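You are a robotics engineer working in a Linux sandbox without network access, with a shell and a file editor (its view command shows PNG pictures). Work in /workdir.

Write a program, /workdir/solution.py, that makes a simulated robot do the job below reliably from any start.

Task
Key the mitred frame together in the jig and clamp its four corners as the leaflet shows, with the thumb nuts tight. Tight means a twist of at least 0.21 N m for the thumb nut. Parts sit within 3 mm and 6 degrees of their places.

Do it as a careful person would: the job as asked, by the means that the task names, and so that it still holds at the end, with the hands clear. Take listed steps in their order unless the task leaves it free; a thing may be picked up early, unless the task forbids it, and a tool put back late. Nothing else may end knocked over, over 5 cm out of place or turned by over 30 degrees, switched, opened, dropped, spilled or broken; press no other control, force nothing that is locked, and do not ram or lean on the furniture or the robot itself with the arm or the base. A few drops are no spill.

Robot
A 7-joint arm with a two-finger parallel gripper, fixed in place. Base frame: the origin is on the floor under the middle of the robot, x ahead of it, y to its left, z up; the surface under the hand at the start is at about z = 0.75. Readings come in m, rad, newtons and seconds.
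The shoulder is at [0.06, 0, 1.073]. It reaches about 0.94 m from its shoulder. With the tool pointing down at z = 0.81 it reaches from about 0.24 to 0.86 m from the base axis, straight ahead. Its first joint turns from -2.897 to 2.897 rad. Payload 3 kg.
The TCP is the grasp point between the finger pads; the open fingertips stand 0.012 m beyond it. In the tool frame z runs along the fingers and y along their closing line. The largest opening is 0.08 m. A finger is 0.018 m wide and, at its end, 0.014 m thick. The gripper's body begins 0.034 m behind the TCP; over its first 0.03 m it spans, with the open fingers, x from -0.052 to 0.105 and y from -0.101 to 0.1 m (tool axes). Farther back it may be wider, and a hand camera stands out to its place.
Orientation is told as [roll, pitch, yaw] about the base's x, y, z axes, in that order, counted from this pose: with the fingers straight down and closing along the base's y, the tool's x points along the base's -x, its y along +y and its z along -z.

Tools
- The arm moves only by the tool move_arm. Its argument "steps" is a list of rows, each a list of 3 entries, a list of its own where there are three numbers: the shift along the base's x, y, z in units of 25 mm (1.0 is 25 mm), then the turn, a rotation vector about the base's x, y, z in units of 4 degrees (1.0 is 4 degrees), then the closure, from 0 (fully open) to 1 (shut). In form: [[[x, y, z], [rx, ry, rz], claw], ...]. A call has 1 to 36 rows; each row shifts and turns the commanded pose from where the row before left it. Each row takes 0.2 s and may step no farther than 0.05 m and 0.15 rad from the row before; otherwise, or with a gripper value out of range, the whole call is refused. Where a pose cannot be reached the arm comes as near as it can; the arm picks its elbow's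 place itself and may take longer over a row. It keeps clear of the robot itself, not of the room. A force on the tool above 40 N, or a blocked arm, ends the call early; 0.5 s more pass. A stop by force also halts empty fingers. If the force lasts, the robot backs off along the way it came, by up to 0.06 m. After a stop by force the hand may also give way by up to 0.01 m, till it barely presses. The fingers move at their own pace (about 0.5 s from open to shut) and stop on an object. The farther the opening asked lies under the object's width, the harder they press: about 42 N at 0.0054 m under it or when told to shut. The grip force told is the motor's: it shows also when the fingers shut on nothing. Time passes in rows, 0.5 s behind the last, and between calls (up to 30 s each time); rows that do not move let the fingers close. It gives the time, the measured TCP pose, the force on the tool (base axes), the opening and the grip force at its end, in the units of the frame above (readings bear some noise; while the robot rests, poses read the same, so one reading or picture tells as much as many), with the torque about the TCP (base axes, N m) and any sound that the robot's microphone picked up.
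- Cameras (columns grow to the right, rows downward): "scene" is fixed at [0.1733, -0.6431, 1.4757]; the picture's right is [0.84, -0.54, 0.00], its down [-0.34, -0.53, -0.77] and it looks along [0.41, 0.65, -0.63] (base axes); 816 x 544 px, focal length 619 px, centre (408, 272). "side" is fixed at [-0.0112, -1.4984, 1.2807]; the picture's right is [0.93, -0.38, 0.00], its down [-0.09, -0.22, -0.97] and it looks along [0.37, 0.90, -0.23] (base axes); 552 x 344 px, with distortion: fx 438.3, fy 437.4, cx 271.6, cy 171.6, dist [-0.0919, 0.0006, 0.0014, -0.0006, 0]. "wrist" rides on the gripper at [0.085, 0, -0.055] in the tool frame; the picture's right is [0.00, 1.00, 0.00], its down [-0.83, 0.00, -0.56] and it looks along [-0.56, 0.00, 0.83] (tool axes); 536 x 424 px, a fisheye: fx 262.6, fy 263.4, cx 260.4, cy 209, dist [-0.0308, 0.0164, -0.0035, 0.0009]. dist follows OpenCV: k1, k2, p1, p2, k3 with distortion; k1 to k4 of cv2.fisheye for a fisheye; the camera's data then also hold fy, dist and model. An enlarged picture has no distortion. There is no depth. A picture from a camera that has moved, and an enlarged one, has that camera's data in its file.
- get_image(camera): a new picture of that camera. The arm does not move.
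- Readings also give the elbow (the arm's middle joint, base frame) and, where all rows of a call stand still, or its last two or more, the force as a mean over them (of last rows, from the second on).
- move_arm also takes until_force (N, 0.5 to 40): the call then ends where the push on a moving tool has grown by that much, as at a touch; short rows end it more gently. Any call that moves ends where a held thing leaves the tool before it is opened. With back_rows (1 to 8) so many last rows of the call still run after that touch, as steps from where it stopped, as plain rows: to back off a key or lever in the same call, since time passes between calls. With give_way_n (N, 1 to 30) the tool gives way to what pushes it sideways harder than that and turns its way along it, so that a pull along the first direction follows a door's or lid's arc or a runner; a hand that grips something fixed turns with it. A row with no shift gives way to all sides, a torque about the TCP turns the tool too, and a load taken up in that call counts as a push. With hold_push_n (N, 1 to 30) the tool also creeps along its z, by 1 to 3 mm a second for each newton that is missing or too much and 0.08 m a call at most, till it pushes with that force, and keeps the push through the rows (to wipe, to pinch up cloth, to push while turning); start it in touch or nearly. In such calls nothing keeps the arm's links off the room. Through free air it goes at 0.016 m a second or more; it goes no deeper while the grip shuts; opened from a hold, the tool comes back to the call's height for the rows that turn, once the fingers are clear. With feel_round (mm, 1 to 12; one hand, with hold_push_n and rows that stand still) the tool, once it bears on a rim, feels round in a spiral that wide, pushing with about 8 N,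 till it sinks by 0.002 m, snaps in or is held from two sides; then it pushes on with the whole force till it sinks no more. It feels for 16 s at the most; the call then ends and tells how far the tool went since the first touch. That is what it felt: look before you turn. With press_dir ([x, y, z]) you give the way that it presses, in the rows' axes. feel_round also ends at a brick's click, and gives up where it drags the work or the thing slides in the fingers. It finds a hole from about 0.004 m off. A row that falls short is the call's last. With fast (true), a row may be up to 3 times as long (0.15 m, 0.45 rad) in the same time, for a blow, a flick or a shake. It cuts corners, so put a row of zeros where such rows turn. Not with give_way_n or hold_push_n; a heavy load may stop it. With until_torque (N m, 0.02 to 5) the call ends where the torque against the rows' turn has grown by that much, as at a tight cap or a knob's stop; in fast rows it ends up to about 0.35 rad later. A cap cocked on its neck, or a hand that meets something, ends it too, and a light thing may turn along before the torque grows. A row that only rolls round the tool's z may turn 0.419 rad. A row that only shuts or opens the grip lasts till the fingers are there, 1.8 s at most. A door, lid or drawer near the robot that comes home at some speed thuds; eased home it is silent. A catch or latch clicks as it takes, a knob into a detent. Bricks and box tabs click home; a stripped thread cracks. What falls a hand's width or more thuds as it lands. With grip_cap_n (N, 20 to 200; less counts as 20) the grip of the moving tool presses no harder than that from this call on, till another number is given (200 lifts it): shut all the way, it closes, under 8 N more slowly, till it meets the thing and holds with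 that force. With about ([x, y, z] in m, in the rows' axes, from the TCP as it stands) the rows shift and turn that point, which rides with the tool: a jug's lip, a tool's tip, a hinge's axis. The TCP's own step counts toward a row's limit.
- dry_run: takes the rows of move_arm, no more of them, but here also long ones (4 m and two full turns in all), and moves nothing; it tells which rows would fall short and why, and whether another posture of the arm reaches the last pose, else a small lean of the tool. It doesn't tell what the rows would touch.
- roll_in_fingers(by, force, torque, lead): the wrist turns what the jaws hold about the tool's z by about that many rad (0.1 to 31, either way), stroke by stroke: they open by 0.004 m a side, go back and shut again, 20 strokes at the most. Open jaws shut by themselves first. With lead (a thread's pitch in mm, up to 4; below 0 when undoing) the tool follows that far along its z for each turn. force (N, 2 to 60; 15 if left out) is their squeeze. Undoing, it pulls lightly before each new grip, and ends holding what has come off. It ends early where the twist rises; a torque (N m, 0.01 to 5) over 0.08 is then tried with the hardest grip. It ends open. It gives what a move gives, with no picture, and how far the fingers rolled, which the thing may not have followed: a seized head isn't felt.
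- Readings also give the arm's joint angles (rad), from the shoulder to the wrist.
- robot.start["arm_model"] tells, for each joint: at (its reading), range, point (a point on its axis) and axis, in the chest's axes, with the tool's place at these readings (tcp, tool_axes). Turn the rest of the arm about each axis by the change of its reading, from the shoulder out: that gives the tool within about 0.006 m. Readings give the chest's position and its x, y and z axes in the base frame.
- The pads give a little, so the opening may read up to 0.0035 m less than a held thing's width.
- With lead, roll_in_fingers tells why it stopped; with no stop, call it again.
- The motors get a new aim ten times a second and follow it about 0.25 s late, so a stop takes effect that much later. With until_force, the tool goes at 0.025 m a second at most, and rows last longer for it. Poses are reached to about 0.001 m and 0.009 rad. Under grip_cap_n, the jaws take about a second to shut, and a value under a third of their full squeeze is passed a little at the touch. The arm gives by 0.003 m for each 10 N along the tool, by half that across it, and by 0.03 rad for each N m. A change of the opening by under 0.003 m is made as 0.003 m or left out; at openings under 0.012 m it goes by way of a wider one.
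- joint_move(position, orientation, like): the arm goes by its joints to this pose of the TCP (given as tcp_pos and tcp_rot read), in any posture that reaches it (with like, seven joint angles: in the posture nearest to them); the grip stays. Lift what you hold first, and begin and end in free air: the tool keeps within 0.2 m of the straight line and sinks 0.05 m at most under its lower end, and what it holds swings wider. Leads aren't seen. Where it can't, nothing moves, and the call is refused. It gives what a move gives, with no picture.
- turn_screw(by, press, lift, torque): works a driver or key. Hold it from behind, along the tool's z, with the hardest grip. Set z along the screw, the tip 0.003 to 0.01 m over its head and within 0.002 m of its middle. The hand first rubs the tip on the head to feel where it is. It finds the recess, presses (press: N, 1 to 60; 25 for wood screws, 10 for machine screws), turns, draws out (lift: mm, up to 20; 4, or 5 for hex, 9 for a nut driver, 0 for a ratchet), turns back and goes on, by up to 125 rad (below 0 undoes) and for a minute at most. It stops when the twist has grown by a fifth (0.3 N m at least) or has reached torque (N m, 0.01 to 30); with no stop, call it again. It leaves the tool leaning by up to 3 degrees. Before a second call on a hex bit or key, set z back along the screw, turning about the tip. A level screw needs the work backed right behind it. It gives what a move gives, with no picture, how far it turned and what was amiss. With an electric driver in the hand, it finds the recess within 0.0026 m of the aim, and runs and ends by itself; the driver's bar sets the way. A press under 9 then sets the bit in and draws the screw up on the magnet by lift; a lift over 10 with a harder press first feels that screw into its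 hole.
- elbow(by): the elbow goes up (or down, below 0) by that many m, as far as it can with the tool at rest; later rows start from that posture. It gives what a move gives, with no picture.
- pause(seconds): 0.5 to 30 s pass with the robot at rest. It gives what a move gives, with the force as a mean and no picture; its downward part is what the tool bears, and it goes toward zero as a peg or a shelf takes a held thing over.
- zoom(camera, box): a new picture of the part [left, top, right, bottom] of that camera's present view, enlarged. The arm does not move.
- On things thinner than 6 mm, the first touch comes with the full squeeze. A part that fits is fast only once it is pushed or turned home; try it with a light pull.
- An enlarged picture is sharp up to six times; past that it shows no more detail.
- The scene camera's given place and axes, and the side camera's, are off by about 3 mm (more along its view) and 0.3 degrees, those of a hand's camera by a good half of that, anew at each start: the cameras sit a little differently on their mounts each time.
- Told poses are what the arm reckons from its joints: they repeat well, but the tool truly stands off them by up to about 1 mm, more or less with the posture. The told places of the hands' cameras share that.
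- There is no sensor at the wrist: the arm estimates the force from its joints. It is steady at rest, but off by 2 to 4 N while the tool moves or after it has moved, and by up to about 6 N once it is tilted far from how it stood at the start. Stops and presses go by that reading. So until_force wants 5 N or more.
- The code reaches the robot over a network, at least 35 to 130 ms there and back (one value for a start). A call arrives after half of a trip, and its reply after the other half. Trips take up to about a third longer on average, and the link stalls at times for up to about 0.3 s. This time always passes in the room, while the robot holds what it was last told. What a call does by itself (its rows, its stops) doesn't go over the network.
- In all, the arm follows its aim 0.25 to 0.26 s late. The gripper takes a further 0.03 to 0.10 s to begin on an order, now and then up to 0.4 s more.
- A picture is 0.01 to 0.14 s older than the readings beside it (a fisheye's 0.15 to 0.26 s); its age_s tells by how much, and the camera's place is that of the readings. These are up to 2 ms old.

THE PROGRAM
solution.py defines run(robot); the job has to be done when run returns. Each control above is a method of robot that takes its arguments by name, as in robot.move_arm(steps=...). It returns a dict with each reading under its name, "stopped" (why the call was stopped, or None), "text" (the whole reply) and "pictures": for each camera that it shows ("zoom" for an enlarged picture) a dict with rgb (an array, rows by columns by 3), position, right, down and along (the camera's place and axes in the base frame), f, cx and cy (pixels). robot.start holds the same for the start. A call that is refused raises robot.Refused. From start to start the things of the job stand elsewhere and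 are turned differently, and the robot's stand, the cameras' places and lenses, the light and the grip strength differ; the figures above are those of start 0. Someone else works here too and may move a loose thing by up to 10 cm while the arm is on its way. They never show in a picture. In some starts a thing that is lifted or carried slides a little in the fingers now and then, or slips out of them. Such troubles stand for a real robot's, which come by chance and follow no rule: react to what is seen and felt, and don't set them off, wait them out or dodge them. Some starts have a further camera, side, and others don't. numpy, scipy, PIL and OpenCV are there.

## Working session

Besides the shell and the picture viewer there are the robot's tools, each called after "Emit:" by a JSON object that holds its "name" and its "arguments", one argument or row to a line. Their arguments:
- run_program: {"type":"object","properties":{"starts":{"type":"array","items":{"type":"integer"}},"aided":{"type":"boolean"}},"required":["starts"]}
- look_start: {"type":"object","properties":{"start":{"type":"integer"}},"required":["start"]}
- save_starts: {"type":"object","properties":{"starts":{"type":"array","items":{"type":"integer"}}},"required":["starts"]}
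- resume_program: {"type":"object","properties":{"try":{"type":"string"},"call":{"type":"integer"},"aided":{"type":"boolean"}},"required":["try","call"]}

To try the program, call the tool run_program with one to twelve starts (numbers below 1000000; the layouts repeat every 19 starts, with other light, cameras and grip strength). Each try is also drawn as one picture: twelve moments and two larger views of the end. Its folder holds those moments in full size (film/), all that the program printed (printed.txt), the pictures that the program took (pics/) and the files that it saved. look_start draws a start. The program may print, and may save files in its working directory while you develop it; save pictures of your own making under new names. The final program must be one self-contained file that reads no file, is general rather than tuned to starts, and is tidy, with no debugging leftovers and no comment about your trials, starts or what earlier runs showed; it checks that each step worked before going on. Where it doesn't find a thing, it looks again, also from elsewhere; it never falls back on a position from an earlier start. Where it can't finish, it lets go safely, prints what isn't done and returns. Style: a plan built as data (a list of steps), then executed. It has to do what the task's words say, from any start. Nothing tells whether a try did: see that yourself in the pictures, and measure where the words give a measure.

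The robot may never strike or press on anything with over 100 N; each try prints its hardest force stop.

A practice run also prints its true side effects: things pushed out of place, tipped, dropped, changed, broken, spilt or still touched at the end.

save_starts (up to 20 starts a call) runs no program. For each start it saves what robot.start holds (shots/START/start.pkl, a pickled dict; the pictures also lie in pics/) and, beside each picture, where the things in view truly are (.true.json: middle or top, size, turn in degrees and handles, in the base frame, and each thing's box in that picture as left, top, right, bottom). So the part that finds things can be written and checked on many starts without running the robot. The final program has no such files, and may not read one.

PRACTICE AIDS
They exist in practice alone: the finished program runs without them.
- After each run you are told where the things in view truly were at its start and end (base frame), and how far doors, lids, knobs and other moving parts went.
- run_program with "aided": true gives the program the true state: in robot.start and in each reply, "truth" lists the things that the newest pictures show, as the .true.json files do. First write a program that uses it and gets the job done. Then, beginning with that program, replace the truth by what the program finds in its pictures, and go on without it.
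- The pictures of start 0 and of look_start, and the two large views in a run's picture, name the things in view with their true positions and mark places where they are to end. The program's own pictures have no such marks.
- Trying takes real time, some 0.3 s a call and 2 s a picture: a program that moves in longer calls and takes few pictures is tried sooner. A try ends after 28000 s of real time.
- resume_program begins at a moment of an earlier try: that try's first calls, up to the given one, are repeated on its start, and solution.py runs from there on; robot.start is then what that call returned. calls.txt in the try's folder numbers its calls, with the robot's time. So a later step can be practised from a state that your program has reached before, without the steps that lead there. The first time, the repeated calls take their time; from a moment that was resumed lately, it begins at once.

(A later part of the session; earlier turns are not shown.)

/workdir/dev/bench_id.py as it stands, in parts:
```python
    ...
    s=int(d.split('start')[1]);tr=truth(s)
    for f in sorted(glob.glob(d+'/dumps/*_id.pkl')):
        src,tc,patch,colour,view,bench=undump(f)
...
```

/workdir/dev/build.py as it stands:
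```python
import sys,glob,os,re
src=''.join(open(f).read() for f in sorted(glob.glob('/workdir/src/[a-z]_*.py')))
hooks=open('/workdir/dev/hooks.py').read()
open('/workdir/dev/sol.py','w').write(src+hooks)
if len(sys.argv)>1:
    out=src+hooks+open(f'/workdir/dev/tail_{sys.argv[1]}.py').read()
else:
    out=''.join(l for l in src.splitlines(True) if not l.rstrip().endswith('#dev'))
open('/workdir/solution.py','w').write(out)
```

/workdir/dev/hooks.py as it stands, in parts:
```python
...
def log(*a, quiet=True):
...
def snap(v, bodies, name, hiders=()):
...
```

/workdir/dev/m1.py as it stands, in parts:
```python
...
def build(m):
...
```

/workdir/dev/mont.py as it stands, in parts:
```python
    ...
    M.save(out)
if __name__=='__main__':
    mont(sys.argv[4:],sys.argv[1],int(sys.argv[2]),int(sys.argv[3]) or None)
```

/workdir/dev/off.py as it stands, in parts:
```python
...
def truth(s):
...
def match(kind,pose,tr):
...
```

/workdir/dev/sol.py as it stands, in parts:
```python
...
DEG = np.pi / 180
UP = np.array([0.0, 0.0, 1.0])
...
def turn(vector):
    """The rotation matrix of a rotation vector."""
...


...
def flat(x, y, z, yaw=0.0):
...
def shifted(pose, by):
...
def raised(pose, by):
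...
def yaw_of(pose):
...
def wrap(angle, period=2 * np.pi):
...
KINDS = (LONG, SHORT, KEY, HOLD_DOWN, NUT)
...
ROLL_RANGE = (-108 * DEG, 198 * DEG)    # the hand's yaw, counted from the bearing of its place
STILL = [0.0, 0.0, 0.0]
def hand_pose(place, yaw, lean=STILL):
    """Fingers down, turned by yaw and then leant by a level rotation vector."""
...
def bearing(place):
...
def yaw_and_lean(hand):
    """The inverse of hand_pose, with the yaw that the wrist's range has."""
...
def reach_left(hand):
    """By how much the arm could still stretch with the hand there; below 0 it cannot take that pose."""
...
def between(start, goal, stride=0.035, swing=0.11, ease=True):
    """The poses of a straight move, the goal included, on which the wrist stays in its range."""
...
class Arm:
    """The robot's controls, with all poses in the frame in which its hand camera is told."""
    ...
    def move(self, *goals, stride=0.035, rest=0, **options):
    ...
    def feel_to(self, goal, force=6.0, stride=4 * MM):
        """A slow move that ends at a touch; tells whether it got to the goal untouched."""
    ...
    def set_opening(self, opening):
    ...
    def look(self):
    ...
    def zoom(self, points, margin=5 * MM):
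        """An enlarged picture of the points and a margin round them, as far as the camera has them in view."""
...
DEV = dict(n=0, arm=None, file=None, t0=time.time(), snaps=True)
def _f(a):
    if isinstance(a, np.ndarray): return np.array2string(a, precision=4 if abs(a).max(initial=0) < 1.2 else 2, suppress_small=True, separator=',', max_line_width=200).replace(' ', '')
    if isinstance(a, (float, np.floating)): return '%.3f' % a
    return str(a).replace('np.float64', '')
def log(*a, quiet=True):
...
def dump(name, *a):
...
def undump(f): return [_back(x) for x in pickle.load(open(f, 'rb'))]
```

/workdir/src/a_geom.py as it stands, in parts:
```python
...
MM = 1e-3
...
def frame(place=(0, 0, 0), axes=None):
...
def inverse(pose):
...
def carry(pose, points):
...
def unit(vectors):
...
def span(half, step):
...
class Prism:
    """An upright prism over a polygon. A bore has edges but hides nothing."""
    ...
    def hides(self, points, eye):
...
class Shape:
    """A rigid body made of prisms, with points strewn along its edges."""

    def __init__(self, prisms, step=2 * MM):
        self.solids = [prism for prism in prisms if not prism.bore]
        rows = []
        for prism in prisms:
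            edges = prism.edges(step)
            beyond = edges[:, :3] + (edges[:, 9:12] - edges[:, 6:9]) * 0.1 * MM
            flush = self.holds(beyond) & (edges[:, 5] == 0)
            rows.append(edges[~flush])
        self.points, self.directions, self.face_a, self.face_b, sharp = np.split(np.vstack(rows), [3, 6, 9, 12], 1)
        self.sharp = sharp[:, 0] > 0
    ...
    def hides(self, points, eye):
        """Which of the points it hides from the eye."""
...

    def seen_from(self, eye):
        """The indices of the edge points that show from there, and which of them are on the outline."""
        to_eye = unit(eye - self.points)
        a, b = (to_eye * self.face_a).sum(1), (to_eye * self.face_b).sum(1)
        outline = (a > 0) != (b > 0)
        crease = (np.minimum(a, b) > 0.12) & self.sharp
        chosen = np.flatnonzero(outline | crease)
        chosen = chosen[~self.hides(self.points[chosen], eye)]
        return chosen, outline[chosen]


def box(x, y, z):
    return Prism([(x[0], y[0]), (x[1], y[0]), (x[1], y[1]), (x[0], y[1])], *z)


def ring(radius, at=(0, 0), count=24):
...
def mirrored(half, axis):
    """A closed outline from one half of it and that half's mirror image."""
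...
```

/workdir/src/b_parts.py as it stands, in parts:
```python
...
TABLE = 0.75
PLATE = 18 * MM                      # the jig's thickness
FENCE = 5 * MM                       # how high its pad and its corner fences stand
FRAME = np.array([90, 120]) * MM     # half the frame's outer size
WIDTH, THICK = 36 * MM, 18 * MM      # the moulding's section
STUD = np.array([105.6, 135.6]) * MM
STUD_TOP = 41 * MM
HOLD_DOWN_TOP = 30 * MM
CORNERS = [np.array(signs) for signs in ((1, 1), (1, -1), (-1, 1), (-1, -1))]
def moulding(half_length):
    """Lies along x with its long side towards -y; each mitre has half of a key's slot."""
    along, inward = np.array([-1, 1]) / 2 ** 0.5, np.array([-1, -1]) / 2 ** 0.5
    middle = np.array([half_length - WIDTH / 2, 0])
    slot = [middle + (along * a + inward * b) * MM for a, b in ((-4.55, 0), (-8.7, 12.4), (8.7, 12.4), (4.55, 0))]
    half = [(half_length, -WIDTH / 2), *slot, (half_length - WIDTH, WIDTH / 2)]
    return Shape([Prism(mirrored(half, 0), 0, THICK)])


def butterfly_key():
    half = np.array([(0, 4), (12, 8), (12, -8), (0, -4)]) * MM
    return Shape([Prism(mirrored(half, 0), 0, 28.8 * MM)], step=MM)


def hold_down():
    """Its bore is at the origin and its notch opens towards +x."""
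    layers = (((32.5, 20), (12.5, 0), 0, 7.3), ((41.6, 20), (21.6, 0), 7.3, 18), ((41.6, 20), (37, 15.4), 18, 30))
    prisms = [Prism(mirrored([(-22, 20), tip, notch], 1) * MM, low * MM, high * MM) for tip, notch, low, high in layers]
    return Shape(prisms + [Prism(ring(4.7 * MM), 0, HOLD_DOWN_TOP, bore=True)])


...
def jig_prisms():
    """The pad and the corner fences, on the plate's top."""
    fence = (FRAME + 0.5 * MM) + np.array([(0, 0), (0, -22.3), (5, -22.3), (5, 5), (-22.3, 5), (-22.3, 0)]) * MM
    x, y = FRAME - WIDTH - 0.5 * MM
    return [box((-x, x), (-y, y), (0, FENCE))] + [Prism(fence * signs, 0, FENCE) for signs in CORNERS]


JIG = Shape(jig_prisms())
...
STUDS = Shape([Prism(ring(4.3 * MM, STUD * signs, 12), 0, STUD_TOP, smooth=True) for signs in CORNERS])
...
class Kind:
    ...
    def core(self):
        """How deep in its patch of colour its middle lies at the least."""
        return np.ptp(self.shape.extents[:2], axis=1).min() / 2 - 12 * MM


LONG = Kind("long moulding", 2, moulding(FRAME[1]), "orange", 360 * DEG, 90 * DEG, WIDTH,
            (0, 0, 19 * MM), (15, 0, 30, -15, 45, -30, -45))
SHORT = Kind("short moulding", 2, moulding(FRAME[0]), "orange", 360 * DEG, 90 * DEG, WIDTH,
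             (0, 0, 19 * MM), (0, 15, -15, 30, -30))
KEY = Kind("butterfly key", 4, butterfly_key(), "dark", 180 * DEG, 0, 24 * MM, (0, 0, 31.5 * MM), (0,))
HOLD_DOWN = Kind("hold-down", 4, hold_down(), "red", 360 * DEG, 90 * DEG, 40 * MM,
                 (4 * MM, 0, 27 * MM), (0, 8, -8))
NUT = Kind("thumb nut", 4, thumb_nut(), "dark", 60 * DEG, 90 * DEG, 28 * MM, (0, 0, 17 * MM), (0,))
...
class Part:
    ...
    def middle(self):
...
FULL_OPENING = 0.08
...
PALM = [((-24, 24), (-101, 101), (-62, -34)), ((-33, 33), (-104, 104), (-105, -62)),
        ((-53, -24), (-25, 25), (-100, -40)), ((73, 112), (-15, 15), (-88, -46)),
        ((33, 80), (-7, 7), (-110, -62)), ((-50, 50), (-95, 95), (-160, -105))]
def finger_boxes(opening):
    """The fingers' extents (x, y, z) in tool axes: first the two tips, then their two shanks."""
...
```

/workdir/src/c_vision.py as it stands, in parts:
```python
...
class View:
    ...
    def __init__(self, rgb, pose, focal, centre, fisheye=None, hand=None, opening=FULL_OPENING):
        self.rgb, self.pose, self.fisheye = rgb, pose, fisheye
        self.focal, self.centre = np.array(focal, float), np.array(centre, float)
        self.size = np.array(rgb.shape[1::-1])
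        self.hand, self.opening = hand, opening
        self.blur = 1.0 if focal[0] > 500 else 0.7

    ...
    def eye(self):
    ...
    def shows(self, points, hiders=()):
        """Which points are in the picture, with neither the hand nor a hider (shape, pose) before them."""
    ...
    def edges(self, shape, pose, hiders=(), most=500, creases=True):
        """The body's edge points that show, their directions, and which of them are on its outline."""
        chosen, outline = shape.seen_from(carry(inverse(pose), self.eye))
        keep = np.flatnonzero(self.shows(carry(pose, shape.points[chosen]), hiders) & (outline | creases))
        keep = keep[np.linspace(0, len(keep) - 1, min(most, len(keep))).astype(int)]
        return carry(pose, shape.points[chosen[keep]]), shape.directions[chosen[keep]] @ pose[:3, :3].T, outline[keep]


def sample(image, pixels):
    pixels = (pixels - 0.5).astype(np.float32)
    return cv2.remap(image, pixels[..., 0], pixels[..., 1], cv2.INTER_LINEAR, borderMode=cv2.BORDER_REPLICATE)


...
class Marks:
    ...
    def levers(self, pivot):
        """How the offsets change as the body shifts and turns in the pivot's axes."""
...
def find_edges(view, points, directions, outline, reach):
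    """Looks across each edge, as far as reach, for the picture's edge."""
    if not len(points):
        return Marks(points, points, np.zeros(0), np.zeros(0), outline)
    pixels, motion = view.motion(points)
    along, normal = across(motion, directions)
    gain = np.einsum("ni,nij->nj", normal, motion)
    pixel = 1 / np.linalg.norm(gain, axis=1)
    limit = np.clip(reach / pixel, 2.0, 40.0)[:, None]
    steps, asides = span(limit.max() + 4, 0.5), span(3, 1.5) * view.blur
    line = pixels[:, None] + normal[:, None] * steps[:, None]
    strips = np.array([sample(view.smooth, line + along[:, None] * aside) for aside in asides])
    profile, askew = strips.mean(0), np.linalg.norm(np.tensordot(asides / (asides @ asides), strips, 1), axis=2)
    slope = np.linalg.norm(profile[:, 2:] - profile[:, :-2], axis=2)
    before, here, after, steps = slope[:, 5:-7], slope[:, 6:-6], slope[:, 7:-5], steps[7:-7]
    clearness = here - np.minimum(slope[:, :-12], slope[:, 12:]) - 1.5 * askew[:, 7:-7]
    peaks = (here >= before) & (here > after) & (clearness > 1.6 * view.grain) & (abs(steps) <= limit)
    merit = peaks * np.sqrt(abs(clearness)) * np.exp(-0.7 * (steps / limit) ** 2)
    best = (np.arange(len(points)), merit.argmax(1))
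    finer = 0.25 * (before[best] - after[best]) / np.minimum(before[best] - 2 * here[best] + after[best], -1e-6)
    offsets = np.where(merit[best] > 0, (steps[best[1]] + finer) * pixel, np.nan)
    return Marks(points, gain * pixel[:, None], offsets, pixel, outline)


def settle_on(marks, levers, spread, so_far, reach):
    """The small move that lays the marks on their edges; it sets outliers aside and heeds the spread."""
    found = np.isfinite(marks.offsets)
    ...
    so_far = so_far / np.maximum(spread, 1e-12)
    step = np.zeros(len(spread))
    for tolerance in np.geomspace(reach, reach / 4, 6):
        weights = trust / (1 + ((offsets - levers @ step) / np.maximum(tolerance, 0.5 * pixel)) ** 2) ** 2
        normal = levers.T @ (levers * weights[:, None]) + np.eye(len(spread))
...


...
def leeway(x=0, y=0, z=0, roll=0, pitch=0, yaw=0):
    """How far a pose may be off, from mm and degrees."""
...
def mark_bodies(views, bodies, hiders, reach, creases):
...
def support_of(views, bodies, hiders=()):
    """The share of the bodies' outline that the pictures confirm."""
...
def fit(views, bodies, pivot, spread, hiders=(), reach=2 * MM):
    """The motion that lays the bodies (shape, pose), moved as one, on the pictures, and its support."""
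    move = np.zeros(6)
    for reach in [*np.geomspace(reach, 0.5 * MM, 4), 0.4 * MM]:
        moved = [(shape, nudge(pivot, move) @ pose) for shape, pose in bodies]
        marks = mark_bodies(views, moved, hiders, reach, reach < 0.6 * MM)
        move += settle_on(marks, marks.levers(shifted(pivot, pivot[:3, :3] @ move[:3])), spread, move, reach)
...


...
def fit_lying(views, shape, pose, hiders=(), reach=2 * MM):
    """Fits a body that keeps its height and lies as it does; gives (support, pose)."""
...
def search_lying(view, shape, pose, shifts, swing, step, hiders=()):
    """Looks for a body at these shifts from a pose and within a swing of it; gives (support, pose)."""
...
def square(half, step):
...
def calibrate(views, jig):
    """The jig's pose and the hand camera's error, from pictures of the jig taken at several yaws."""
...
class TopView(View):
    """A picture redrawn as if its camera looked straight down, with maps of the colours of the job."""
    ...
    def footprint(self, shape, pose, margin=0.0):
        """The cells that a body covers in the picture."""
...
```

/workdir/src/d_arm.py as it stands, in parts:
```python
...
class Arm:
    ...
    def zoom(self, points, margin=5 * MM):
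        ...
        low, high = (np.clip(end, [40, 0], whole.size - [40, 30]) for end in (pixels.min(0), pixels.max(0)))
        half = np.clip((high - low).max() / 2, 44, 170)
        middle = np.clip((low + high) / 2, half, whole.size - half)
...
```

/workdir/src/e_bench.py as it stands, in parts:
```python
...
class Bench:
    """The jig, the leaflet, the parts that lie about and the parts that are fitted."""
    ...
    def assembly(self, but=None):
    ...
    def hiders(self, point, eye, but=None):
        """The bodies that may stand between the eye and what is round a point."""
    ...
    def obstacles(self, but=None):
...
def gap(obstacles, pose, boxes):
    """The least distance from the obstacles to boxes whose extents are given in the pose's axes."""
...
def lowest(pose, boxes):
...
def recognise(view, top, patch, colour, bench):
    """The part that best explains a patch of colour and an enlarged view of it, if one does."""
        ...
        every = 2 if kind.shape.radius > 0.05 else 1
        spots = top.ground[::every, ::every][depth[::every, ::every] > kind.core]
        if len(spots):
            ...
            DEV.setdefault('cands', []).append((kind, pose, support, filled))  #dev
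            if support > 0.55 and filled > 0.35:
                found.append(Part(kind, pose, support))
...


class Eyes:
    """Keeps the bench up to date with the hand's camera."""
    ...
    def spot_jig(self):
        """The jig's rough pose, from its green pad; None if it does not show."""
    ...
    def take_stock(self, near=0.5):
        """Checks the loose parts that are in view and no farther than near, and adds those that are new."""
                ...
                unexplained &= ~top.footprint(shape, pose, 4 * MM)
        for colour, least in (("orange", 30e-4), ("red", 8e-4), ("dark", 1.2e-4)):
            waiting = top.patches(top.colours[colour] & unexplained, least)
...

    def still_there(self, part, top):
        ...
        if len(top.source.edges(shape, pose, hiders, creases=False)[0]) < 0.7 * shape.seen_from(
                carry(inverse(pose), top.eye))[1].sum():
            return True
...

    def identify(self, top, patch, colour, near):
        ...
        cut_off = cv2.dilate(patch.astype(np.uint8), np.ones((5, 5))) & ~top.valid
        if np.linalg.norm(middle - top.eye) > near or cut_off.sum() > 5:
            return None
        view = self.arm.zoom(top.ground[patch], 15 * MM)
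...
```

View /workdir/viz/a.png

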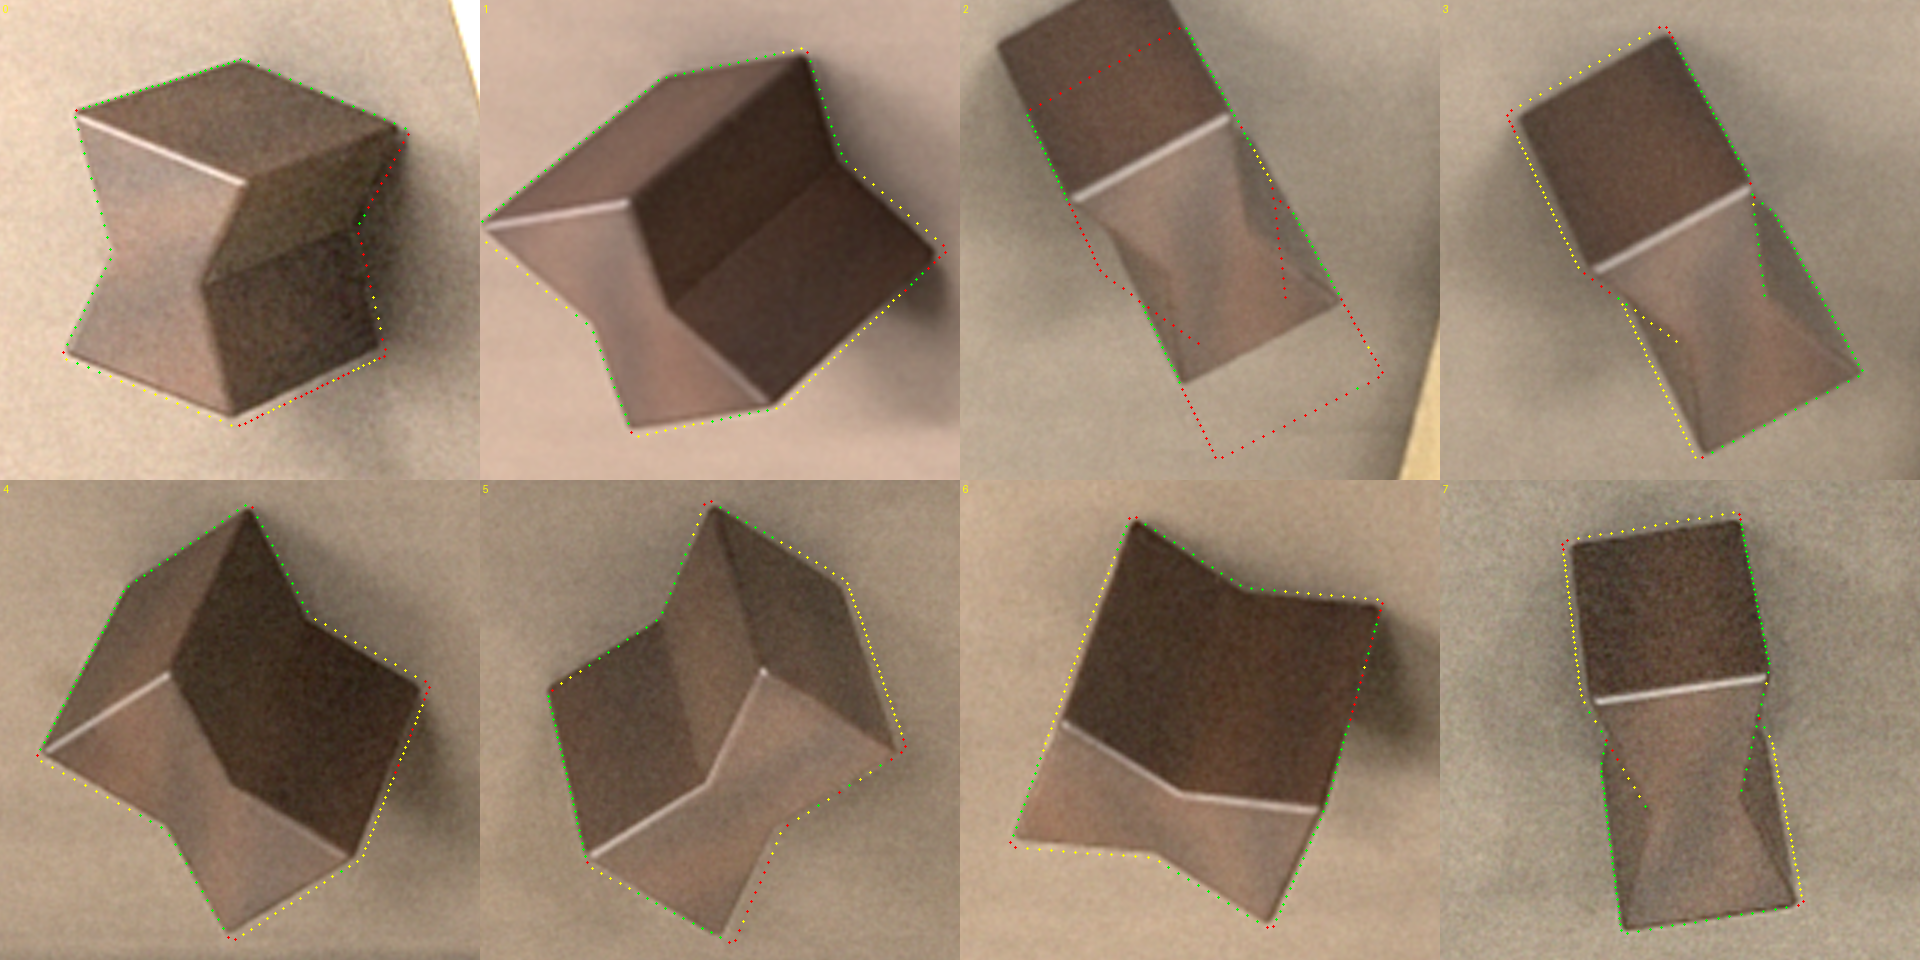

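```bash
cd /workdir; python3 - <<'E'
p='src/a_geom.py';s=open(p).read()
s=s.replace('''    """A rigid body made of prisms, with points strewn along its edges."""

    def __init__(self, prisms, step=2 * MM):
''','''    """A rigid body made of prisms, with points strewn along its edges, which are rounded a little."""

    def __init__(self, prisms, step=2 * MM, rounding=0.0):
        self.rounding = rounding
''')
a=s.index('    def seen_from(');b=s.index('def box(')
s=s[:a]+'''    def seen_from(self, eye):
        """The edge points that show from there, their directions, and which of them are on the outline."""
        to_eye = unit(eye - self.points)
        a, b = (to_eye * self.face_a).sum(1), (to_eye * self.face_b).sum(1)
        outline = (a > 0) != (b > 0)
        chosen = outline | ((np.minimum(a, b) > 0.12) & self.sharp)
        chosen[chosen] = ~self.hides(self.points[chosen], eye)
        face_a, face_b = self.face_a[chosen], self.face_b[chosen]
        to_axis = -(face_a + face_b) / (1 + (face_a * face_b).sum(1, keepdims=True))
        grazed = unit(face_a * abs(b[chosen, None]) + face_b * abs(a[chosen, None]))
        points = self.points[chosen] + (to_axis + grazed) * self.rounding
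        return points, self.directions[chosen], outline[chosen]


'''+s[b:]
open(p,'w').write(s)
p='src/c_vision.py';s=open(p).read()
a=s.index('        chosen, outline = shape.seen_from(');b=s.index('def sample(')
s=s[:a]+'''        points, directions, outline = shape.seen_from(carry(inverse(pose), self.eye))
        points = carry(pose, points)
        keep = np.flatnonzero(self.shows(points, hiders) & (outline | creases))
        keep = keep[np.linspace(0, len(keep) - 1, min(most, len(keep))).astype(int)]
        return points[keep], directions[keep] @ pose[:3, :3].T, outline[keep]


'''+s[b:]
s=s.replace("np.geomspace(reach, reach / 4, 6)","np.geomspace(reach, max(reach / 4, 0.3 * MM), 6)")
s=s.replace("np.maximum(tolerance, 0.5 * pixel)","np.maximum(tolerance, 0.7 * pixel)")
s=s.replace("for reach in [*np.geomspace(reach, 0.5 * MM, 4), 0.4 * MM]:","for reach in [*np.geomspace(reach, 0.6 * MM, 4), 0.5 * MM]:")
s=s.replace("reach, reach < 0.6 * MM)","reach, reach < 0.7 * MM)")
s=s.replace("span(3, 1.5) * view.blur","span(4.5, 1.5) * view.blur").replace("1.5 * askew","2 * askew").replace("1.6 * view.grain","1.4 * view.grain")
s=s.replace("self.blur = 1.0 if focal[0] > 500 else 0.7","self.blur = float(np.clip(0.6 + focal[0] / 3000, 0.7, 1.3))")
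open(p,'w').write(s)
p='src/e_bench.py';s=open(p).read()
s=s.replace("carry(inverse(pose), top.eye))[1].sum()","carry(inverse(pose), top.eye))[2].sum()")
open(p,'w').write(s)
E
python3 dev/build.py survey
cat > dev/dims.py <<'E'
from off import *
import pickle
def cost(shape,cases,sp,hid=None):
    tot=[];
    for v,p,h in cases:
        m=mark_bodies([v],[(shape,p)],h,0.8*MM,False)
        piv=frame(carry(p,shape.middle));L=m.levers(piv)
        st=settle_on(m,L,sp,np.zeros(6),0.8*MM)
        r=(m.offsets-L@st)*1e3;tot.append(np.where(np.isnan(r),0,np.exp(-(r/0.15)**2/2)).mean())
    return np.mean(tot)
def tune(build,x,steps,cases,sp,rounds=2):
    x=np.array(x,float)
    for r in range(rounds):
        sh=build(*x)
        cases=[(v,fit([v],[(sh,p)],frame(carry(p,sh.middle)),sp,h,1*MM)[0]@p,h) for v,p,h in cases]
        for i,s in enumerate(steps):
            if not s:continue
            ds=np.array([-2,-1,0,1,2])*s;cs=[]
            for d in ds:
                y=x.copy();y[i]+=d;cs.append(cost(build(*y),cases,sp))
            a=np.polyfit(ds,cs,2);x[i]+=np.clip(-a[1]/2/a[0],-2*s,2*s) if a[0]<0 else ds[np.argmax(cs)]
        print(x,'%.3f'%cost(build(*x),cases,sp),len(cases),flush=True)
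    return x
if __name__=='__main__':
    C={k:[] for k in KINDS}
    for d in sorted(glob.glob('/workdir/runs/009*')):
        tr=truth(int(d.split('start')[1]))
        for f in sorted(glob.glob(d+'/dumps/*_id.pkl')):
            src,tc,patch,colour,view,bench=undump(f)
            top=TopView(src,tc);DEV['cands']=[]
            if not [p for p in tr if p.kind.colour==colour and (top.footprint(*p.body)&patch).sum()>0.25*top.footprint(*p.body).sum()]:continue
            recognise(view,top,patch,colour,bench)
            for k,pose,sup,fill in DEV['cands']:
                if match(k,pose,tr) and sup>0.5:C[k].append((f,pose))
    pickle.dump({KINDS.index(k):v for k,v in C.items()},open('/tmp/C.pkl','wb'))
E
dev/py dev/dims.py; cat > /tmp/t11.py <<'E'
from dims import *
C=pickle.load(open('/tmp/C.pkl','rb'))
def cs(k):
    out=[]
    for f,p in C[k]:
        src,tc,patch,colour,view,bench=undump(f);out.append((view,p,bench.hiders(p[:3,3],view.eye)))
    return out
sp=leeway(3,3,0.7,0,0,3)
def key(r,L,W,w,H): return Shape([Prism(mirrored(np.array([(0,w),(L,W),(L,-W),(0,-w)])*MM,0),0,H*MM)],step=MM,rounding=r*MM)
tune(key,[0.5,12,8,4,29],[0.1,0,0,0,0],cs(2),sp,2)
tune(key,[0.5,12,8,4,29],[0.1,0.07,0.07,0.07,0.15],cs(2),sp,3)
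def withr(sh):
    def b(r):
        sh.rounding=r*MM;return sh
    return b
for k in(0,1,3,4):
    print(KINDS[k].name);tune(withr(KINDS[k].shape),[0.4],[0.15],cs(k),sp,3)
E
dev/py /tmp/t11.py
```

```text
[ 0.7 12.   8.   4.  29. ] 0.789 22
[ 0.698 12.     8.     4.    29.   ] 0.792 22
[ 0.7   12.009  7.994  3.957 28.765] 0.808 22
[ 0.658 12.003  7.985  4.026 28.707] 0.837 22
[ 0.647 12.008  7.969  4.052 28.676] 0.840 22
long moulding
[0.274] 0.825 10
[0.24] 0.829 10
[0.221] 0.830 10
short moulding
[0.332] 0.837 12
[0.309] 0.841 12
[0.298] 0.842 12
hold-down
[0.142] 0.885 20
[0.177] 0.902 20
[0.169] 0.904 20
thumb nut
[0.1] 0.692 17
[0.025] 0.697 17
[0.012] 0.699 17
```

```bash
cd /workdir; sed -i 's/0, 28.8 \* MM)\], step=MM)/0, 28.75 * MM)], step=MM, rounding=0.65 * MM)/; s/return Shape(\[Prism(mirrored(half, 0), 0, THICK)\])/return Shape([Prism(mirrored(half, 0), 0, THICK)], rounding=0.27 * MM)/; s/0, HOLD_DOWN_TOP, bore=True)\])/0, HOLD_DOWN_TOP, bore=True)], rounding=0.2 * MM)/' src/b_parts.py; python3 dev/build.py survey; cat > /tmp/t12.py <<'E'
from dims import *
cal=pickle.load(open('/tmp/cal.pkl','rb'))
cal[4]=(flat(0.6668,0.0495,0.768),cal[4][1])
cases=[]
for s in cal:
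    fs=sorted(glob.glob(f'/workdir/runs/007_start{s}/pics/*wrist.png'))[7:]
    zs=sorted(glob.glob(f'/workdir/runs/007_start{s}/pics/*zoom.png'))
    vs=[lv(f) for f in fs+zs]
    jig,err=calibrate(vs,cal[s][0])
    print(s,jig[:3,3],yaw_of(jig),err[:3,3]*1e3,Rotation.from_matrix(err[:3,:3]).as_rotvec()*1e3)
    cases+=[(v,jig,[(STUDS,jig)]) for v in vs[::2]+vs[5:8:2]]
def jg(r,cp,hp,cf,w,leg,hf):
    fence=(FRAME+cf*MM)+np.array([(0,0),(0,-leg),(w,-leg),(w,w),(-leg,w),(-leg,0)])*MM
    x,y=FRAME-WIDTH-cp*MM
    return Shape([box((-x,x),(-y,y),(0,hp*MM))]+[Prism(fence*signs,0,hf*MM) for signs in CORNERS],rounding=r*MM)
tune(jg,[0.6,0.5,5,0.5,5,22.3,5],[0.12,0.08,0.15,0.08,0.08,0.12,0.15],cases,leeway(1,1,0.3,0.05,0.05,0.3),5)
E
dev/py /tmp/t12.py
```

```text
2 [0.664 0.099 0.768] -0.001164084813733879 [ 0.053 -1.909  2.932] [-2.034 -1.527  0.825]
4 [0.667 0.05  0.768] -0.0021579475806127687 [ 0.356 -2.401 -0.35 ] [ 1.967  2.239 -1.636]
5 [0.664 0.001 0.768] 4.068461927263497e-05 [-0.707  2.232  1.388] [ 2.503 -1.556  1.131]
9 [0.665 0.001 0.768] -0.00010207546655210381 [-0.606 -1.206  0.006] [ 0.359 -0.167  0.24 ]
17 [0.664 0.151 0.768] 0.0010199663425908719 [ 1.652 -0.46   0.191] [ 2.723  2.515 -2.773]
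18 [0.664 0.148 0.768] -0.0006742150924956503 [-1.337 -0.492 -2.51 ] [-1.125  4.663 -5.689]
[ 0.36   0.568  5.163  0.66   5.16  22.386  4.997] 0.652 60
[ 0.187  0.549  5.14   0.604  5.277 22.146  5.297] 0.681 60
[-0.053  0.507  5.2    0.541  5.437 22.386  5.362] 0.787 60
[-0.063  0.486  5.253  0.524  5.419 22.317  5.41 ] 0.798 60
[-0.033  0.487  5.282  0.509  5.413 22.271  5.466] 0.805 60
```

```bash
cd /workdir; python3 - <<'E'
p='src/b_parts.py';s=open(p).read()
s=s.replace("FENCE = 5 * MM   ","FENCE = 5.4 * MM ")
s=s.replace("np.array([(0, 0), (0, -22.3), (5, -22.3), (5, 5), (-22.3, 5), (-22.3, 0)]) * MM","np.array(legs) * MM")
s=s.replace('''    fence = (FRAME''','''    legs = [(0, 0), (0, -22.3), (5.4, -22.3), (5.4, 5.4), (-22.3, 5.4), (-22.3, 0)]
    fence = (FRAME''')
s=s.replace("(0, 0, 19 * MM), (15","(0, 0, 20 * MM), (15").replace("(0, 0, 19 * MM), (0, 15","(0, 0, 20 * MM), (0, 15")
s=s.replace(".min() / 2 - 12 * MM",".min() - 26 * MM")
open(p,'w').write(s)
p='src/e_bench.py';s=open(p).read()
s=s.replace("if support > 0.55 and filled > 0.35:",'if support > 0.5 and filled > (0.35 if colour == "dark" else 0.8):')
s=s.replace("for colour, least in ((\"orange\", 30e-4), (\"red\", 8e-4), (\"dark\", 1.2e-4)):","for colour, least in ((\"orange\", 30e-4), (\"red\", 8e-4), (\"dark\", 2.4e-4)):")
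s=s.replace('''        if np.linalg.norm(middle - top.eye) > near or cut_off.sum() > 5:
''','''        thin = not cv2.erode(patch.astype(np.uint8), np.ones((5, 5))).any()
        if np.linalg.norm(middle - top.eye) > near or cut_off.sum() > 5 or thin:
''')
s=s.replace("depth[::every, ::every] > kind.core]","depth[::every, ::every] > min(kind.core, depth.max() / 2)]")
open(p,'w').write(s)
p='src/d_arm.py';s=open(p).read()
s=s.replace("half = np.clip((high - low).max() / 2, 44, 170)","half = np.clip((high - low).max() / 2, 32, 170)")
open(p,'w').write(s)
E
python3 dev/build.py survey; dev/py dev/bench_id.py '009*' | sed 's/np.float64//g'
```

```text
009_start18/dumps/008_id.pkl None ['thumb nut'] [('butte', (0.28), (0.54)), ('thumb', (0.33), (0.67))]
('butterfly key', False) 117 0.40/0.67 0.40/0.25 0.40/0.64 0.39/0.45 0.36/0.31 0.35/0.78
('butterfly key', True) 27 0.68/0.74 0.80/0.65 0.85/0.64 0.86/0.84 0.86/0.82 0.87/0.45
('hold-down', True) 20 0.89/0.87 0.92/0.93 0.94/0.90 0.95/0.88 0.95/0.86 0.95/0.91
('long moulding', False) 12 0.86/0.69 0.86/0.68 0.86/0.67 0.83/0.67 0.82/0.69 0.81/0.67
('long moulding', True) 10 0.83/0.94 0.83/0.92 0.86/0.90 0.86/0.93 0.86/0.93 0.91/0.95
('short moulding', False) 10 0.79/0.97 0.79/0.95 0.78/0.96 0.76/0.91 0.76/0.91 0.76/0.89
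('short moulding', True) 12 0.75/0.92 0.77/0.94 0.80/0.92 0.80/0.91 0.81/0.93 0.81/0.92
('thumb nut', False) 124 0.37/0.70 0.33/0.67 0.32/0.80 0.30/0.65 0.30/0.57 0.28/0.86
('thumb nut', True) 20 0.76/0.79 0.80/0.61 0.83/0.52 0.83/0.90 0.83/0.86 0.86/0.86
62.6848087310791
```

```bash
cd /workdir; sed -i 's/if support > 0.5 and filled/if support > 0.55 and filled/' src/e_bench.py
cat >> src/b_parts.py <<'E'


def hand_boxes(opening):
    return np.array([*np.array(PALM) * MM, *finger_boxes(opening)])


# --------------------------------------------------------------------------- where the parts go

@dataclass(eq=False)
class Slot:
    name: str
    kind: Kind
    place: np.ndarray   # the part's pose in the jig's axes
    rim: float          # how far above its place the part can first strike something
    play: float         # how well it has to be lined up


def make_slots():
    """All slots, in the leaflet's order."""
    x, y = FRAME - WIDTH / 2
    eased = frame((0, -0.2 * MM, 0))
    slots = [Slot("far long moulding", LONG, flat(x, 0, 0, 90 * DEG) @ eased, FENCE, 0.3 * MM),
             Slot("near long moulding", LONG, flat(-x, 0, 0, -90 * DEG) @ eased, FENCE, 0.3 * MM),
             Slot("left short moulding", SHORT, flat(0, y, 0, 180 * DEG) @ eased, THICK, 0.3 * MM),
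             Slot("right short moulding", SHORT, flat(0, -y, 0, 0) @ eased, THICK, 0.3 * MM)]
    for kind, at, z, yaw, rim, play in ((KEY, np.array([x, y]), 0, 90 * DEG, THICK, 0.25 * MM),
                                        (HOLD_DOWN, STUD + 0.2 * MM, 0, 180 * DEG, STUD_TOP, 0.4 * MM),
                                        (NUT, STUD, HOLD_DOWN_TOP, 0, STUD_TOP - HOLD_DOWN_TOP, 0.4 * MM)):
        for signs, corner in zip(CORNERS, ("far left", "far right", "near left", "near right")):
            place = flat(*at * signs, z, np.arctan2(signs[1], signs[0]) + yaw)
            slots.append(Slot(f"{corner} {kind.name}", kind, place, rim, play))
    return slots


SLOTS = make_slots()
E
cat > src/f_grips.py <<'E'


# --------------------------------------------------------------------------- choosing grips and ways

@dataclass
class Grip:
    part: Part
    hold: np.ndarray    # the hand's pose in the part's axes
    width: float
    merit: float
    opening: float = FULL_OPENING

    @property
    def hand(self):
        return self.part.pose @ self.hold


def likes(kind, pose):
    """All poses in which a part of that kind looks as it does in this one."""
    return [pose @ flat(0, 0, 0, k * kind.period) for k in range(round(2 * np.pi / kind.period))]


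def ease_of(hand):
    """Below 0 where the arm cannot take the pose; up to 1 where it has room to spare."""
    roll = yaw_and_lean(hand)[0] - bearing(hand[:3, 3])
    return min(reach_left(hand) / 0.02, (roll - ROLL_RANGE[0]) / 0.5, (ROLL_RANGE[1] - roll) / 0.5, 1.0)


def working_grips(part):
    """The upright grips with which a part can be fitted."""
    kind = part.kind
    turns = np.arange(0, 2 * np.pi - 1e-6, min(kind.period, np.pi))
    return [Grip(part, hand_pose(kind.grip_at, kind.closing - np.pi / 2 + angle) @ frame((slide * MM, 0, 0)),
                 kind.width, -0.04 * rank)
            for angle in turns for rank, slide in enumerate(kind.slides)]


def rough_grips(part, level):
    """Grips that are good enough to carry a part elsewhere: leaning ones, and ones that close askew."""
    shape, grips = part.kind.shape, []
    corners = carry(part.pose, shape.corners) - part.middle
    square_on = yaw_of(part.pose) + part.kind.closing - np.pi / 2
    for angle in np.arange(24) * 15 * DEG:
        askew = abs(wrap(angle, min(part.kind.period, np.pi / 2)))
        width = np.ptp(corners @ hand_pose(STILL, square_on + angle)[:3, 1])
        if width > FULL_OPENING - 12 * MM:
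            continue
        for lean, slide in itertools.product(span(50 * DEG, 10 * DEG), part.kind.slides):
            hand = hand_pose(part.middle, square_on + angle) @ frame((slide * MM, 0, 0), turn((0, lean, 0)))
            hand = raised(hand, level + 3.5 * MM - lowest(hand, hand_boxes(width)))
            hand = raised(hand, max(0, part.middle[2] - hand[2, 3]))
            bite = part.middle[2] + corners[:, 2].max() - lowest(hand, np.array(finger_boxes(width)))
            if bite > 9 * MM:
                grips.append(Grip(part, inverse(part.pose) @ hand, width, -1.5 * askew - 0.5 * abs(lean) - abs(slide) / 200))
    return grips


def best_grip(grips, obstacles, also=lambda grip: 1.0):
    """The best grip that the arm can take without touching anything; also() rates what it is good for."""
    best, best_merit = None, -np.inf
    for grip in sorted(grips, key=lambda grip: -grip.merit):
        ease = ease_of(grip.hand)
        if grip.merit + 2 <= best_merit or ease < 0.1:
            continue
        room, grip.opening = max((min(gap(obstacles, grip.hand, hand_boxes(opening)), (opening - grip.width) / 2), opening)
                                 for opening in grip.width + np.array([5, 8, 12]) * MM)
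        use = also(grip) if room > 1.2 * MM else -1
        merit = grip.merit + min(room / (5 * MM), 1) + (ease + use) / 2
        if use > 0 and merit > best_merit:
            best, best_merit = grip, merit
    if best is not None:
        best.merit = best_merit
    return best


def best_place(kind, place, hold, obstacles):
    """Of a place's likes the one that suits the hold best, as (ease, pose); the ease is below 0 if none does."""
    boxes = hand_boxes(kind.width + 8 * MM)
    rated = sorted(((ease_of(pose @ hold), pose) for pose in likes(kind, place)), key=lambda entry: -entry[0])
    return next(((ease, pose) for ease, pose in rated if gap(obstacles, pose @ hold, boxes) > 0.5 * MM), (-1, place))


def at_height(hand, z):
    return raised(hand, max(0, z - hand[2, 3]))


def drawn_in(hand):
    """The pose moved towards the robot, clear of the leaflet."""
    return shifted(hand, [min(0, 0.66 - hand[0, 3]), 0, 0])


def plan_way(start, goal, loads, obstacles):
    """Waypoints up, across and down, on the lowest clear way. loads: (pose in the hand's axes, boxes)."""
    def room(way):
        poses = [pose for a, b in zip(way, way[1:]) for pose in between(a, b, 0.015, 0.12, ease=False)]
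        if min(reach_left(pose) for pose in poses) < 0:
            return -1
        return min(gap(obstacles, pose @ at, boxes) for pose in poses for at, boxes in loads)

    hang = max(end[2, 3] - lowest(end @ at, boxes) for end in (start, goal) for at, boxes in loads)
    ways = []
    for floor in (0.052, 0.08, 0.11):
        up, over = (at_height(end, TABLE + floor + hang) for end in (start, goal))
        for detour in ([], [drawn_in(up)], [drawn_in(over)], [drawn_in(up), drawn_in(over)]):
            way = [up, *detour, over]
            ways.append((room(way), way + [goal]))
            if ways[-1][0] > 13 * MM:
                return ways[-1][1]
    log('tight way', max(w[0] for w in ways), quiet=False)  #dev
    return max(ways, key=lambda entry: entry[0])[1]
E
cat > src/g_worker.py <<'E'


# --------------------------------------------------------------------------- doing the job

class Setback(Exception):
    """Something went wrong that another go may mend."""


SURVEY = ((0.72, 0), (0.72, -0.35), (0.42, -0.35), (0.38, 0), (0.42, 0.37), (0.64, 0.37))
SURVEY_HEIGHT = TABLE + 0.29


class Worker:
    def __init__(self, robot):
        self.arm, self.bench = Arm(robot), Bench()
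        self.eyes = Eyes(self.arm, self.bench)
        self.held = None        # the part in the hand, with its pose in the hand's axes

    # ---- getting about

    def go(self, *goals, **options):
        if not self.arm.move(*goals, **options):
            raise Setback(f"a move ended early ({self.arm.reading['stopped']})")

    def travel(self, goal):
        """Goes to a pose that is clear of everything, over or round what is in the way."""
        loads = [(np.eye(4), hand_boxes(self.arm.opening if self.held else FULL_OPENING))]
        if self.held:
            loads.append((self.held.pose, self.held.kind.shape.extents[None]))
        self.go(*plan_way(self.arm.goal, goal, loads, self.bench.obstacles()))

    # ---- getting to know the table

    def find_jig(self):
        """Finds the jig, and learns from it how the hand's camera sits on its mount."""
        arm = self.arm
        jig = self.eyes.spot_jig()
        for x, y in SURVEY:
            if jig is None:
                self.go(at_height(arm.goal, SURVEY_HEIGHT), hand_pose((x, y, SURVEY_HEIGHT), 0))
                jig = self.eyes.spot_jig()
        if jig is None:
            raise Setback("the jig is nowhere to be seen")
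        views = []
        for yaw in np.array([180, 90, -90, 0]) * DEG:
            self.go(hand_pose(jig[:3, 3] + UP * 0.17, yaw + bearing(jig[:3, 3])))
            views.append(arm.look())
        arm.camera_error, before = np.eye(4), arm.camera_error
        self.bench.jig, error = calibrate(views, jig)
        arm.camera_error = before @ error
        log('cal', self.bench.jig[:3, 3], yaw_of(self.bench.jig), error[:3, 3] * 1e3, support_of(views, [(JIG, self.bench.jig)]))  #dev

    def survey(self):
        """Looks over the whole table."""
        self.arm.set_opening(FULL_OPENING)
        for x, y in SURVEY:
            self.travel(hand_pose((x, y + self.bench.jig[1, 3], SURVEY_HEIGHT), 0))
            self.eyes.take_stock()
        log('survey', [sum(p.kind is k for p in self.bench.loose) for k in KINDS], 'jig', self.bench.jig[:2, 3], quiet=False)  #dev

    # ---- picking up

    def working_grip(self, slot, parts):
        """The best grip on one of the parts with which it can go straight into the slot; None if there is none."""
        bench = self.bench
        at_slot = bench.obstacles()
        grips = [best_grip(working_grips(part), bench.obstacles(but=part),
                           lambda grip: best_place(slot.kind, bench.jig @ slot.place, grip.hold, at_slot)[0])
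                 for part in parts]
        return max(filter(None, grips), key=lambda grip: grip.merit, default=None)

    def pick(self, grip, choose_again):
        """Takes hold of a part after a close look at it and at what is round it."""
        arm, part = self.arm, grip.part
        arm.set_opening(grip.opening)
        self.travel(raised(grip.hand, 0.055))
        self.eyes.take_stock(near=0.26)
        if part not in self.bench.loose or not self.eyes.pin_down(part):
            raise Setback(f"the {part.kind.name} is not where it was")
        before, grip = grip, choose_again()
        if grip is None:
            raise Setback(f"the {part.kind.name} cannot be gripped as it lies")
        arm.set_opening(grip.opening)
        if abs(grip.hold - before.hold).max() > 1e-3:
            self.travel(raised(grip.hand, 0.055))
        self.go(raised(grip.hand, 0.028))
        if not arm.feel_to(grip.hand, 7):
            self.go(raised(arm.goal, 0.05))
            raise Setback(f"the fingers met something on the way down to the {part.kind.name}")
        pose = inverse(arm.hand) @ part.pose
        arm.grip(0)
        log('picked', part.kind.name, 'w', arm.opening * 1e3, 'open', grip.opening * 1e3, 'err', (arm.hand - grip.hand)[:3, 3] * 1e3, arm.reading['contact_force'])  #dev
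        self.bench.loose.remove(part)
        if not grip.width - 9 * MM < arm.opening < grip.width + 3 * MM:
            arm.grip(grip.opening)
            self.go(raised(arm.goal, 0.05))
            raise Setback(f"the fingers missed the {part.kind.name}")
        self.held = Part(part.kind, pose)

    def fetch(self, slot):
        """Gets a part for the slot into the hand."""
        parts = [part for part in self.bench.loose if part.kind is slot.kind]
        grip = self.working_grip(slot, parts)
        if grip is None:
            raise Setback(f"no {slot.kind.name} can be gripped")
        self.pick(grip, lambda: self.working_grip(slot, [grip.part]))

    # ---- fitting

    def sight(self, slot, place):
        """Where the held part and its place are, from the same pictures: (hand, part, place)."""
        arm, bench, shape = self.arm, self.bench, slot.kind.shape
        pose = arm.hand @ self.held.pose
        views = [arm.look()]
        if shape.radius < 0.05:
            views.append(arm.zoom(np.vstack([carry(at, shape.corners) for at in (pose, place)]), 12 * MM))
        hand = views[0].hand
        pose = hand @ self.held.pose
        motion, support = fit(views[-1:], [(shape, pose)], hand, leeway(3, 1, 0.4, 0.3, 0.5, 1), reach=2.5 * MM)
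        pose = motion @ pose
        marks = [(JIG, bench.jig), *bench.assembly()]
        hiders = [(shape, pose), (STUDS, bench.jig)]
        shift, seen = fit(views, marks, place, leeway(1.5, 1.5, 0.4, 0.03, 0.03, 0.3), hiders)
        log(' sight', slot.name, 'held %.2f' % support, mv(motion, hand), 'jig %.2f' % seen, mv(shift, place))  #dev
        snap(views[-1], [(shape, pose)] + [(s, shift @ p) for s, p in marks], 'sight', hiders[1:])  #dev
        return hand, pose, shift @ place

    def line_up(self, slot, place, height):
        """Brings the held part exactly over its place."""
        arm, shape = self.arm, slot.kind.shape
        for _ in range(6):
            hand, pose, target = self.sight(slot, place)
            over = raised(target, height)
            miss = np.linalg.norm((carry(over, shape.corners) - carry(pose, shape.corners))[:, :2], axis=1).max()
            log('  miss', miss * 1e3, mv(over @ inverse(pose), over))  #dev
            if miss < slot.play:
                break
            goal = over @ inverse(pose) @ arm.goal
            self.go(raised(goal, 0.012) @ flat(0, 0, 0, 2 * DEG), goal)
        return pose, target

    def seat(self, slot):
        arm, bench = self.arm, self.bench
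        hold = inverse(self.held.pose)
        place = best_place(slot.kind, bench.jig @ slot.place, hold, bench.obstacles())[1]
        height = slot.rim + 6 * MM
        over = raised(place, height) @ hold
        self.travel(raised(over, 0.012) @ flat(0, 0, 0, 2 * DEG))
        self.go(over)
        pose, target = self.line_up(slot, place, height)
        floor = arm.hand[2, 3] - (pose[2, 3] - target[2, 3])
        arm.feel_to(raised(arm.goal, floor - 3 * MM - arm.hand[2, 3]), 6)
        log(' lowered', slot.name, (arm.hand[2, 3] - floor) * 1e3, arm.reading['contact_force'], arm.reading['stopped'])  #dev
        if arm.hand[2, 3] - floor > 2.5 * MM:
            arm.run([], rest=2, hold_push_n=10, feel_round=3)
            arm.aim = arm.told
            log(' felt', slot.name, (arm.hand[2, 3] - floor) * 1e3, arm.reading['text'][:300])  #dev
        self.sight(slot, place)  #dev
        arm.grip(slot.kind.width + 6 * MM)
        self.held = None
        bench.fitted[slot] = inverse(bench.jig) @ place
        self.go(raised(arm.goal, 0.06))
        self.eyes.check(slot)
E
cat >> src/e_bench.py <<'E'

    def pin_down(self, part):
        """Measures a loose part in an enlarged picture; tells whether it is there."""
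        shape, pose = part.body
        view = self.arm.zoom(carry(pose, shape.corners), 8 * MM) if shape.radius < 0.05 else self.arm.look()
        hiders = self.bench.hiders(part.middle, view.eye, part)
        part.support, part.pose = search_lying(view, shape, pose, square(4 * MM, MM), 3 * DEG, MM, hiders)
        log('pin', part.kind.name, part.support, mv(part.pose @ inverse(pose), pose))  #dev
        snap(view, [part.body], 'pin', hiders)  #dev
        if part.support < 0.5:
            self.bench.loose.remove(part)
        return part in self.bench.loose

    def check(self, slot):
        """Measures a fitted part against the jig."""
        bench, shape = self.bench, slot.kind.shape
        pose = bench.jig @ bench.fitted[slot]
        views = [self.arm.look()]
        if shape.radius < 0.05:
            views.append(self.arm.zoom(carry(pose, shape.corners), 25 * MM))
        others = [(JIG, bench.jig), *bench.assembly(but=slot)]
        shift, seen = fit(views, others, pose, leeway(1.5, 1.5, 0.4, 0.03, 0.03, 0.3), [(shape, pose), (STUDS, bench.jig)])
        hiders = [(body, shift @ at) for body, at in [*others, (STUDS, bench.jig)]]
        support, found = fit_lying(views, shape, shift @ pose, hiders)
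        bench.fitted[slot] = inverse(shift @ bench.jig) @ found
        log(' check', slot.name, 'jig %.2f' % seen, 'part %.2f' % support, mv(found @ inverse(shift @ pose), shift @ pose))  #dev
        snap(views[-1], [(shape, found), *hiders[:-1]], 'check', hiders[-1:])  #dev
E
cat >> dev/hooks.py <<'E'
def mv(motion, pivot):
    m = inverse(pivot) @ motion @ pivot
    return '[%.2f %.2f %.2f|%.1f %.1f %.1f]' % (*m[:3, 3] * 1e3, *Rotation.from_matrix(m[:3, :3]).as_rotvec() * 1e3)
E
cat > dev/tail_try.py <<'E'


def run(robot):
    w=Worker(robot);DEV['arm']=w.arm
    w.find_jig();w.survey()
    for slot in SLOTS[:12]:
        try:
            w.fetch(slot);w.seat(slot)
        except Setback as e:
            log('SETBACK',slot.name,e,quiet=False)
            if w.held:break
    w.travel(hand_pose(w.bench.jig[:3,3]+[-0.05,0,0.2],0));w.arm.look()
E
python3 dev/build.py try; dev/py -c "import sol"
```

```text
(no output)
```

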